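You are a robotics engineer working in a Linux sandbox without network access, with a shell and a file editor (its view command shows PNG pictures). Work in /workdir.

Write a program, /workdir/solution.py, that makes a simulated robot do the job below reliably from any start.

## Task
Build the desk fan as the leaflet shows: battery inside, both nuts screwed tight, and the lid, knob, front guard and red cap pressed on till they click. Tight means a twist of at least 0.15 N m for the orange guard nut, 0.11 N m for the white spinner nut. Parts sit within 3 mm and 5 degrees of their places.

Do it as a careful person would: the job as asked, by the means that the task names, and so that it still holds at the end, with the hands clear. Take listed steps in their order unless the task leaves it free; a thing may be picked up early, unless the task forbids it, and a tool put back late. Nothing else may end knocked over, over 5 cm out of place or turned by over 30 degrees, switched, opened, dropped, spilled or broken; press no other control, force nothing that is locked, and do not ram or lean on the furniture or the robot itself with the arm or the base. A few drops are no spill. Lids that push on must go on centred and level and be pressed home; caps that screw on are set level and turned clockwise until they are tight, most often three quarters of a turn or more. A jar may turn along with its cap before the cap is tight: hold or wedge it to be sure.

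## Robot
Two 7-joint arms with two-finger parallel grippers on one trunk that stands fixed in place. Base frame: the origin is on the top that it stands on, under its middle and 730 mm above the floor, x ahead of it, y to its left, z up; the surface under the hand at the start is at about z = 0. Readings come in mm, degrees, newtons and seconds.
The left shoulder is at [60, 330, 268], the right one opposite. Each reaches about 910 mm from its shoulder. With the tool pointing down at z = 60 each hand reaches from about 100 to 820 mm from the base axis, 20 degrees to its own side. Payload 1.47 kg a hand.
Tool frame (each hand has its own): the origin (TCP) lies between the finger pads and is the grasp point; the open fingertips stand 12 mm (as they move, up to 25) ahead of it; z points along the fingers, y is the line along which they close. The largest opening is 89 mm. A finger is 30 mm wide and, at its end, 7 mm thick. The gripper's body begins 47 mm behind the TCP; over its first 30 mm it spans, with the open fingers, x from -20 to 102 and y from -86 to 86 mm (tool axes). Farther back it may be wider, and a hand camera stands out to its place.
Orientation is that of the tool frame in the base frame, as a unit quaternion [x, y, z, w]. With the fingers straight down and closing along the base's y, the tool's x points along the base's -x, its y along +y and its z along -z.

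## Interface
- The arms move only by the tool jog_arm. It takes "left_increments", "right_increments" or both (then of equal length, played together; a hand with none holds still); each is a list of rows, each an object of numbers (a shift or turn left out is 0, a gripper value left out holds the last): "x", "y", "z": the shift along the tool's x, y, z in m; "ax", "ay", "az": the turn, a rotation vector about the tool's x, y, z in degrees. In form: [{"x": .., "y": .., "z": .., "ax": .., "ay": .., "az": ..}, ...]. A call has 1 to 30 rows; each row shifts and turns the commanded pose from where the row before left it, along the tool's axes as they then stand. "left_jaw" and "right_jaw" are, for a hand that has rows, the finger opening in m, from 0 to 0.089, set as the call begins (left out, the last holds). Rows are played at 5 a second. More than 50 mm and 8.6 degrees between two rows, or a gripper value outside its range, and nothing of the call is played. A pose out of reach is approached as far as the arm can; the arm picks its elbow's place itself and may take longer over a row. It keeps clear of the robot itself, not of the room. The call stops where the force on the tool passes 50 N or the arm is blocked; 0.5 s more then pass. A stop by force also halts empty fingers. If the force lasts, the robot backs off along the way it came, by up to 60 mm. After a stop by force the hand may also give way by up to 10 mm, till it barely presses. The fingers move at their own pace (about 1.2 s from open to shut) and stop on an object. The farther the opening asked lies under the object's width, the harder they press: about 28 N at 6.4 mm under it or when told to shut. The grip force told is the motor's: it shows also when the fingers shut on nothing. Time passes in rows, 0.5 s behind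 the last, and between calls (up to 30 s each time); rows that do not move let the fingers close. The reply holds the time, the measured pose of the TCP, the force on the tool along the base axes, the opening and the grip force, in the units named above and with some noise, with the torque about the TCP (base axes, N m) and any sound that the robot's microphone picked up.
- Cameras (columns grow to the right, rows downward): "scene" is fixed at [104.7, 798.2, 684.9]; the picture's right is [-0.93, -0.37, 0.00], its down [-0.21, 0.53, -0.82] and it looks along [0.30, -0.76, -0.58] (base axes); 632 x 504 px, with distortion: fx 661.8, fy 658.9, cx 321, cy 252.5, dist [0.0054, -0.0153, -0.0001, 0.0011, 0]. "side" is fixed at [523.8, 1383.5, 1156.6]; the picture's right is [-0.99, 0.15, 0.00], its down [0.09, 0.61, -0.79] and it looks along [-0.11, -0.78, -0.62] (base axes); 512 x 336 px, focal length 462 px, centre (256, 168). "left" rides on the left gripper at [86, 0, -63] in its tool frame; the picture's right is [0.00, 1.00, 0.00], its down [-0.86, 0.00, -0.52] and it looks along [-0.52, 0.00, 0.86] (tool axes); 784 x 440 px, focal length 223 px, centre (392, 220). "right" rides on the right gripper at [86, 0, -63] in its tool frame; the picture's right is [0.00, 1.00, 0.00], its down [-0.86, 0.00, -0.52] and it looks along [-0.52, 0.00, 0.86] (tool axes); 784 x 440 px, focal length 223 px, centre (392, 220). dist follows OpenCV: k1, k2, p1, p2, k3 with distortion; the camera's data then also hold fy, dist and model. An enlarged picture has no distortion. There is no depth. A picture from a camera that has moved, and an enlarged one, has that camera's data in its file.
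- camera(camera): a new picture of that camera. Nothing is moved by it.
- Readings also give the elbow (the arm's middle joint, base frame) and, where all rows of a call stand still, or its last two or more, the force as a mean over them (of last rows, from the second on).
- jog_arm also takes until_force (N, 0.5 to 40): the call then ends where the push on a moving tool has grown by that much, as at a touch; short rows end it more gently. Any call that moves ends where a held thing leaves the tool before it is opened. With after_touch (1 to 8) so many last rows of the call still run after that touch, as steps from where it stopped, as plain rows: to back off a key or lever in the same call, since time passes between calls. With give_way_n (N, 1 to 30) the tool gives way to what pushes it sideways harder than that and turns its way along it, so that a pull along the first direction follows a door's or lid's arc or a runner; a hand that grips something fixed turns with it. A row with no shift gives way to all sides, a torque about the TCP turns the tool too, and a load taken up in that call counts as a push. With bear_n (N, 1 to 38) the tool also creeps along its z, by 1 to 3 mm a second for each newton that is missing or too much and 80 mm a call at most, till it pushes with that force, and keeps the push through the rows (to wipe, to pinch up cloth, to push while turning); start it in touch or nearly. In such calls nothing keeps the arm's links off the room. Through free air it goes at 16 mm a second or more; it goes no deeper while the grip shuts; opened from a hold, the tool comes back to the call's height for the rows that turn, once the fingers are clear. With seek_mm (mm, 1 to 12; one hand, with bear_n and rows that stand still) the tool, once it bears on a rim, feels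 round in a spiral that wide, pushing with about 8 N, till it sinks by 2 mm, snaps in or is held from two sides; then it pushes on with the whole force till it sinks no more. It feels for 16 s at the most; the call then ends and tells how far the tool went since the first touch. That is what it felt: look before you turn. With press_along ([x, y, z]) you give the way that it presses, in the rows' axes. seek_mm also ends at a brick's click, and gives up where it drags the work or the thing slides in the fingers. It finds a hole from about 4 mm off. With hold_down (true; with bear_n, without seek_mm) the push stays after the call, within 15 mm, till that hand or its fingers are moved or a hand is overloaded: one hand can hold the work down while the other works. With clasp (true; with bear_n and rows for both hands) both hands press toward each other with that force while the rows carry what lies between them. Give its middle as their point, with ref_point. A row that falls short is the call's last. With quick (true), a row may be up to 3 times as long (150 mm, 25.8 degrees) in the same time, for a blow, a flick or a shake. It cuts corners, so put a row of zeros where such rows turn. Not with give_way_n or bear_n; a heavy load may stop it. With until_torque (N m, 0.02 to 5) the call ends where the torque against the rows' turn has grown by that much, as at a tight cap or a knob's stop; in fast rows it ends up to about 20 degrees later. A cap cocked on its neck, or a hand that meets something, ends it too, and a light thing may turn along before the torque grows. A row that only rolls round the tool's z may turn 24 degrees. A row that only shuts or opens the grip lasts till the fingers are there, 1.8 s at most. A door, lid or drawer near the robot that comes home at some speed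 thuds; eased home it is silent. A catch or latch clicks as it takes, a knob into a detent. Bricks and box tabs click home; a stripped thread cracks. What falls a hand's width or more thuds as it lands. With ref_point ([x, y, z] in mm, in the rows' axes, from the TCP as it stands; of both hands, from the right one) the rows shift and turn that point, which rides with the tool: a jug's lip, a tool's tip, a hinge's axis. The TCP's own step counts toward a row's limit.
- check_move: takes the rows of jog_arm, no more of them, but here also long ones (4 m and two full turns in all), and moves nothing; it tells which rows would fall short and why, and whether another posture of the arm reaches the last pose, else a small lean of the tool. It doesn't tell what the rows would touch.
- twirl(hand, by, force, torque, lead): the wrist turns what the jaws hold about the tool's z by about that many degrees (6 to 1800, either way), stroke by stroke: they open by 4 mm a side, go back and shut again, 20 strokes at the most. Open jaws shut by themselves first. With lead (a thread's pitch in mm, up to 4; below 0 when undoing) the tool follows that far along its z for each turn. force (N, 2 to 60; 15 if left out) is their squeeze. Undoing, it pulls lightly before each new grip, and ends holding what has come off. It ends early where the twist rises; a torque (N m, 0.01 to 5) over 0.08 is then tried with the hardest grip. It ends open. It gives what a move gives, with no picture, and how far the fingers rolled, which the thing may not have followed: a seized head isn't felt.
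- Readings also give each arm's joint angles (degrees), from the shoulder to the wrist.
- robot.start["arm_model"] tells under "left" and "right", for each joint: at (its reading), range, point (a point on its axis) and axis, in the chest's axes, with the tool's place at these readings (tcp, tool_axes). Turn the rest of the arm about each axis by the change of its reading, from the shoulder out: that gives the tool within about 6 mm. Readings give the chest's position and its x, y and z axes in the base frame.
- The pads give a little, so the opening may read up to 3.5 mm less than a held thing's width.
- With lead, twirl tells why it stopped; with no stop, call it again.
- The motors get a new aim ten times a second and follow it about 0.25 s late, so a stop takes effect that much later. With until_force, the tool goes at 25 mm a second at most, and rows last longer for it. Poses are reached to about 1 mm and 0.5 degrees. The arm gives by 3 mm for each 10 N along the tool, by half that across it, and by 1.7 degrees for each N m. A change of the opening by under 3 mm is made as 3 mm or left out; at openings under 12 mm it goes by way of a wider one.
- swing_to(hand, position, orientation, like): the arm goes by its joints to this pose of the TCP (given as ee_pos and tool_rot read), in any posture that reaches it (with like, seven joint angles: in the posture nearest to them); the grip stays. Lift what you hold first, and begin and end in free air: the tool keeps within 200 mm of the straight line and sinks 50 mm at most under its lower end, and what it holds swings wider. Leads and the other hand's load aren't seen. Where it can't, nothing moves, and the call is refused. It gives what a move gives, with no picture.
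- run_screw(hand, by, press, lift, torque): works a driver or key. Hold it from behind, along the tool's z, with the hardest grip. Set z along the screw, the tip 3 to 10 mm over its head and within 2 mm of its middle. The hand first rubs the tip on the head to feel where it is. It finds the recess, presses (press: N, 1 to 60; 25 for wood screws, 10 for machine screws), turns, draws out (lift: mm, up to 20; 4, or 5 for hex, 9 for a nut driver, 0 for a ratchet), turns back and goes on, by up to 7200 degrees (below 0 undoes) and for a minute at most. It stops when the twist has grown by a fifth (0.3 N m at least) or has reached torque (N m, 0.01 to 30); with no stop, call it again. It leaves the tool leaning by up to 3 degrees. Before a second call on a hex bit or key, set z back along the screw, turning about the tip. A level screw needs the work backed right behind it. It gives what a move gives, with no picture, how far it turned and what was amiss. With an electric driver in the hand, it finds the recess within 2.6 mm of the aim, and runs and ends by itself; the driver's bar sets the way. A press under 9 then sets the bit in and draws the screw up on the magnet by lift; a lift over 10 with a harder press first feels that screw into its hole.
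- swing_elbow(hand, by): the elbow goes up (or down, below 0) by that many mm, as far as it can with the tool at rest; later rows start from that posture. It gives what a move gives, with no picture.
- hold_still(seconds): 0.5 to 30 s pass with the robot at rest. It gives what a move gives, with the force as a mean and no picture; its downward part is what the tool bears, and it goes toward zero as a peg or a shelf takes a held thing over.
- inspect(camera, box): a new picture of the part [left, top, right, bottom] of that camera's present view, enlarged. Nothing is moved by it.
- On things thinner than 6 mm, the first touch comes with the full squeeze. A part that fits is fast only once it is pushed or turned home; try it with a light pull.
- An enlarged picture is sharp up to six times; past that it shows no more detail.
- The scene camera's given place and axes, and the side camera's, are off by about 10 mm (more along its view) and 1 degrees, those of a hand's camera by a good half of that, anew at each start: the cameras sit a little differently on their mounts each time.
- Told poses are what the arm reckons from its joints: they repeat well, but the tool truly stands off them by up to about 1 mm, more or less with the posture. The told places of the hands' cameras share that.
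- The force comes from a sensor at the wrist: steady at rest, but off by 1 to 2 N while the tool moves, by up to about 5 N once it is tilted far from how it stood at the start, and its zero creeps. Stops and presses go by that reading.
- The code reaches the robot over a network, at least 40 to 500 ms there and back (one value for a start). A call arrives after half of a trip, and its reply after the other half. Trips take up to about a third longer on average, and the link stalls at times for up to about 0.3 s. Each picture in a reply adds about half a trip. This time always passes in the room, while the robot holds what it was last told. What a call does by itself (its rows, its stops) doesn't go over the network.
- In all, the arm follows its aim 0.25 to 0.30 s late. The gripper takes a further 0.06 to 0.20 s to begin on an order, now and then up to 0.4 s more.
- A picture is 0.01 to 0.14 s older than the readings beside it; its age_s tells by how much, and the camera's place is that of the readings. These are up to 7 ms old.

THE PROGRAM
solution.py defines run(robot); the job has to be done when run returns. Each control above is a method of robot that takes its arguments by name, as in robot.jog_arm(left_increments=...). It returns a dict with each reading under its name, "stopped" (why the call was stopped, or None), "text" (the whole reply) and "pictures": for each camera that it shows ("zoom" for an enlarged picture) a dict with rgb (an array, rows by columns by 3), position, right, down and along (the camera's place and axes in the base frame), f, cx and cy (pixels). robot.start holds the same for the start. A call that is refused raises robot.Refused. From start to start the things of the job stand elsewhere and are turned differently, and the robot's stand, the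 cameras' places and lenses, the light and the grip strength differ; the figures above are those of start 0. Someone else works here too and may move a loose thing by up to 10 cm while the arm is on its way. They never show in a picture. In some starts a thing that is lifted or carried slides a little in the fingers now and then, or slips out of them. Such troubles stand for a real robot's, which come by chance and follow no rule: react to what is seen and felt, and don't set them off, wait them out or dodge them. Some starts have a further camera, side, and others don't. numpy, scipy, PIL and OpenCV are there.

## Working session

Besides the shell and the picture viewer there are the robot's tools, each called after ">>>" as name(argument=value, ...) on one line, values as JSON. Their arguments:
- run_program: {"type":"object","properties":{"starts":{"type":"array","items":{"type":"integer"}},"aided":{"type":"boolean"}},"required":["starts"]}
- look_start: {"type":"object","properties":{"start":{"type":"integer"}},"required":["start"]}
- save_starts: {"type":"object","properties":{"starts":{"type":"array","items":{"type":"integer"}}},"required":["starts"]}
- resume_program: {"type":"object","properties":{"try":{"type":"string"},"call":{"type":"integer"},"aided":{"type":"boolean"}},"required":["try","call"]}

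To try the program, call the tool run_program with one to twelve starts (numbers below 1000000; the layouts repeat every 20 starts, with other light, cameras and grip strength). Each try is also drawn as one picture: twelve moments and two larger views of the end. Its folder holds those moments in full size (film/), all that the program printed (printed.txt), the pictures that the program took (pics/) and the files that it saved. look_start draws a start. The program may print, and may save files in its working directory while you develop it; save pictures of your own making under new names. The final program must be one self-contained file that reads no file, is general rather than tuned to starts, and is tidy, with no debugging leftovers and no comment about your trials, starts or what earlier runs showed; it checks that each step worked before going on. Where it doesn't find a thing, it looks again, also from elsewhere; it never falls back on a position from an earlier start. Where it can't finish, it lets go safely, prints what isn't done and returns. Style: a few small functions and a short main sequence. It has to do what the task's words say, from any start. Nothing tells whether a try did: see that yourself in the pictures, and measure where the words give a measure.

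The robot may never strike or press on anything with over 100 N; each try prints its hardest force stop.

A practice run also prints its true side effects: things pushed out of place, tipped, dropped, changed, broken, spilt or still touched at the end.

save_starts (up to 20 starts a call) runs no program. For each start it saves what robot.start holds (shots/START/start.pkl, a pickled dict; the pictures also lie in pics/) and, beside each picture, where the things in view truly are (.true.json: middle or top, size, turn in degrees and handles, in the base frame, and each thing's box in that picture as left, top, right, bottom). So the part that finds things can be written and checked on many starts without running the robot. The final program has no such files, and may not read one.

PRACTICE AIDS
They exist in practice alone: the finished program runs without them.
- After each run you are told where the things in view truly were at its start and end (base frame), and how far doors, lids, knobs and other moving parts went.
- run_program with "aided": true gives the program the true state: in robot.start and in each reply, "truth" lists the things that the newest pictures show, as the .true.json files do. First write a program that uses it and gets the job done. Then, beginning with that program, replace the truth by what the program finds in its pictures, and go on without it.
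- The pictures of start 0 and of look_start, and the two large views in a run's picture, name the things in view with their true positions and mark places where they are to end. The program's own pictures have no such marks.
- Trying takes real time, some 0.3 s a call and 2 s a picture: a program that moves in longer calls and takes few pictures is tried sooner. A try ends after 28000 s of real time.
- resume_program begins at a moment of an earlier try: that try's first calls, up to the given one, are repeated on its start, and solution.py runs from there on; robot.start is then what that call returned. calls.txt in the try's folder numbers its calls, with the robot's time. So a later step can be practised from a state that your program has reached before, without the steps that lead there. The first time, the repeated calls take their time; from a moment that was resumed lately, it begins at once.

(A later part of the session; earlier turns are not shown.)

View /workdir/m.png

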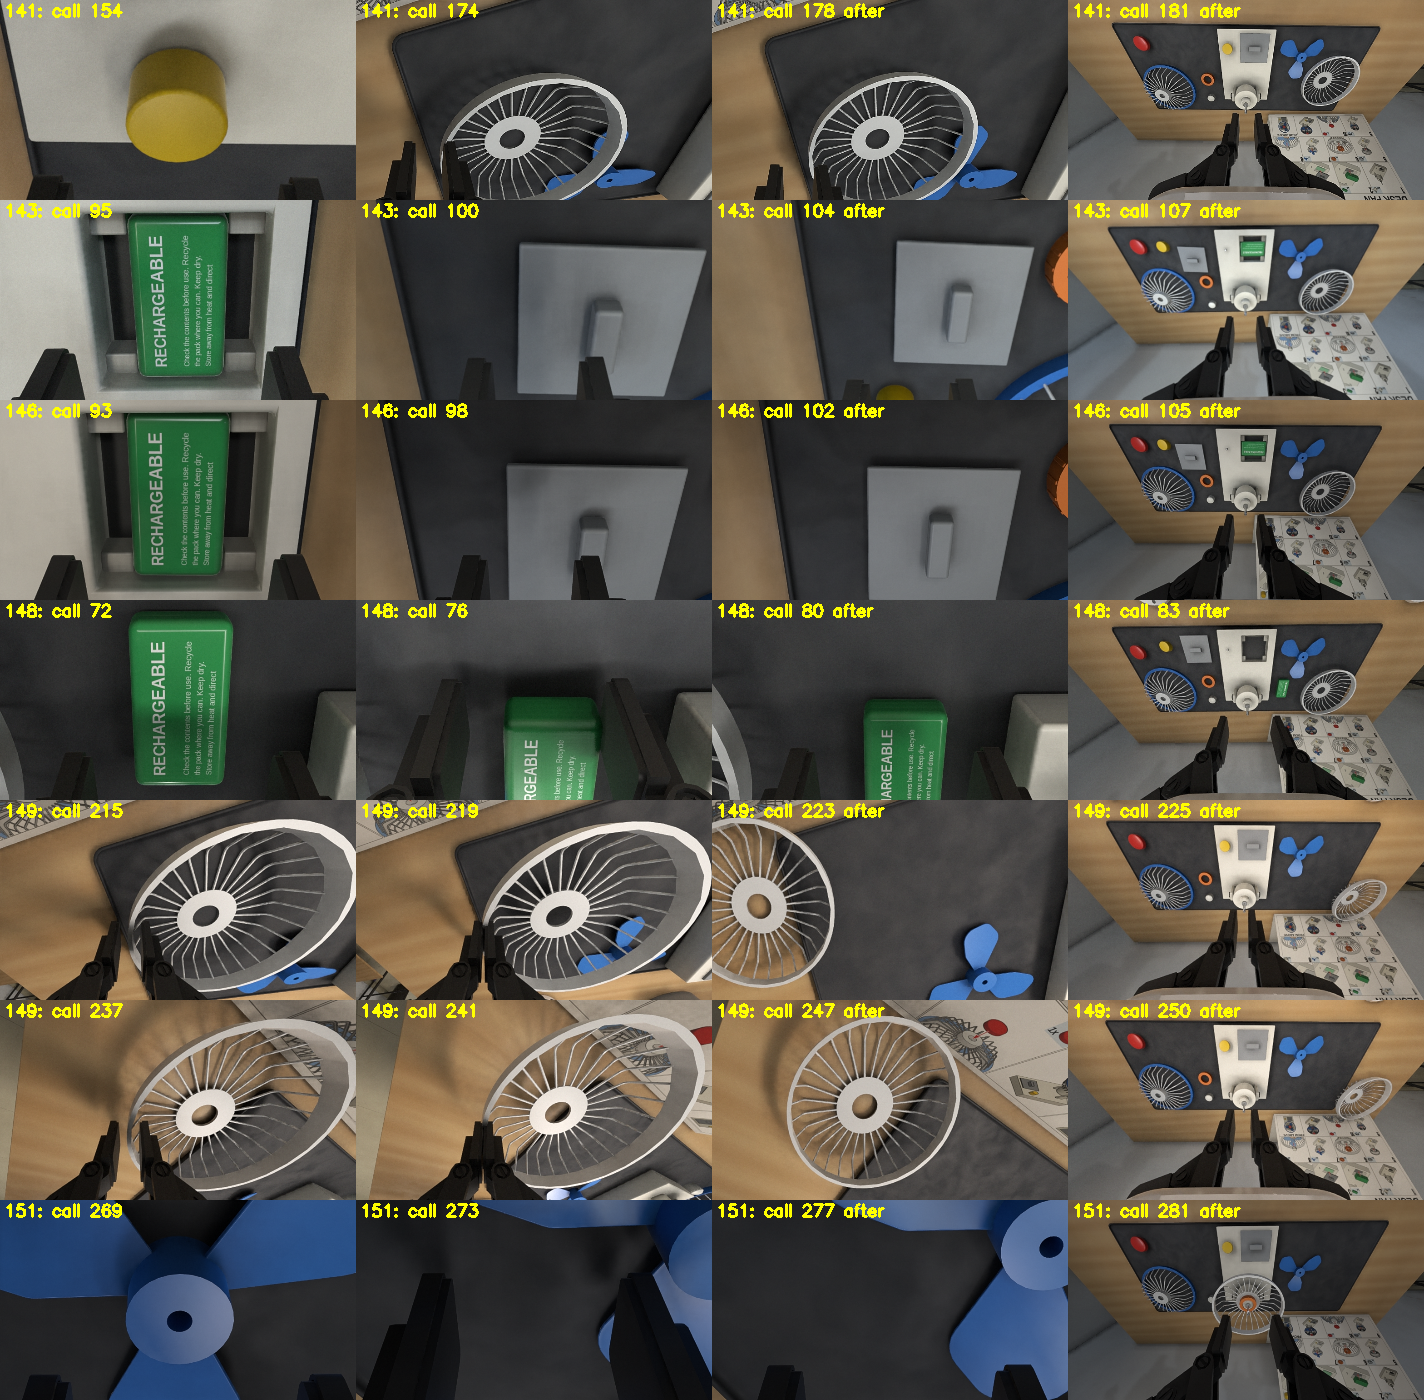

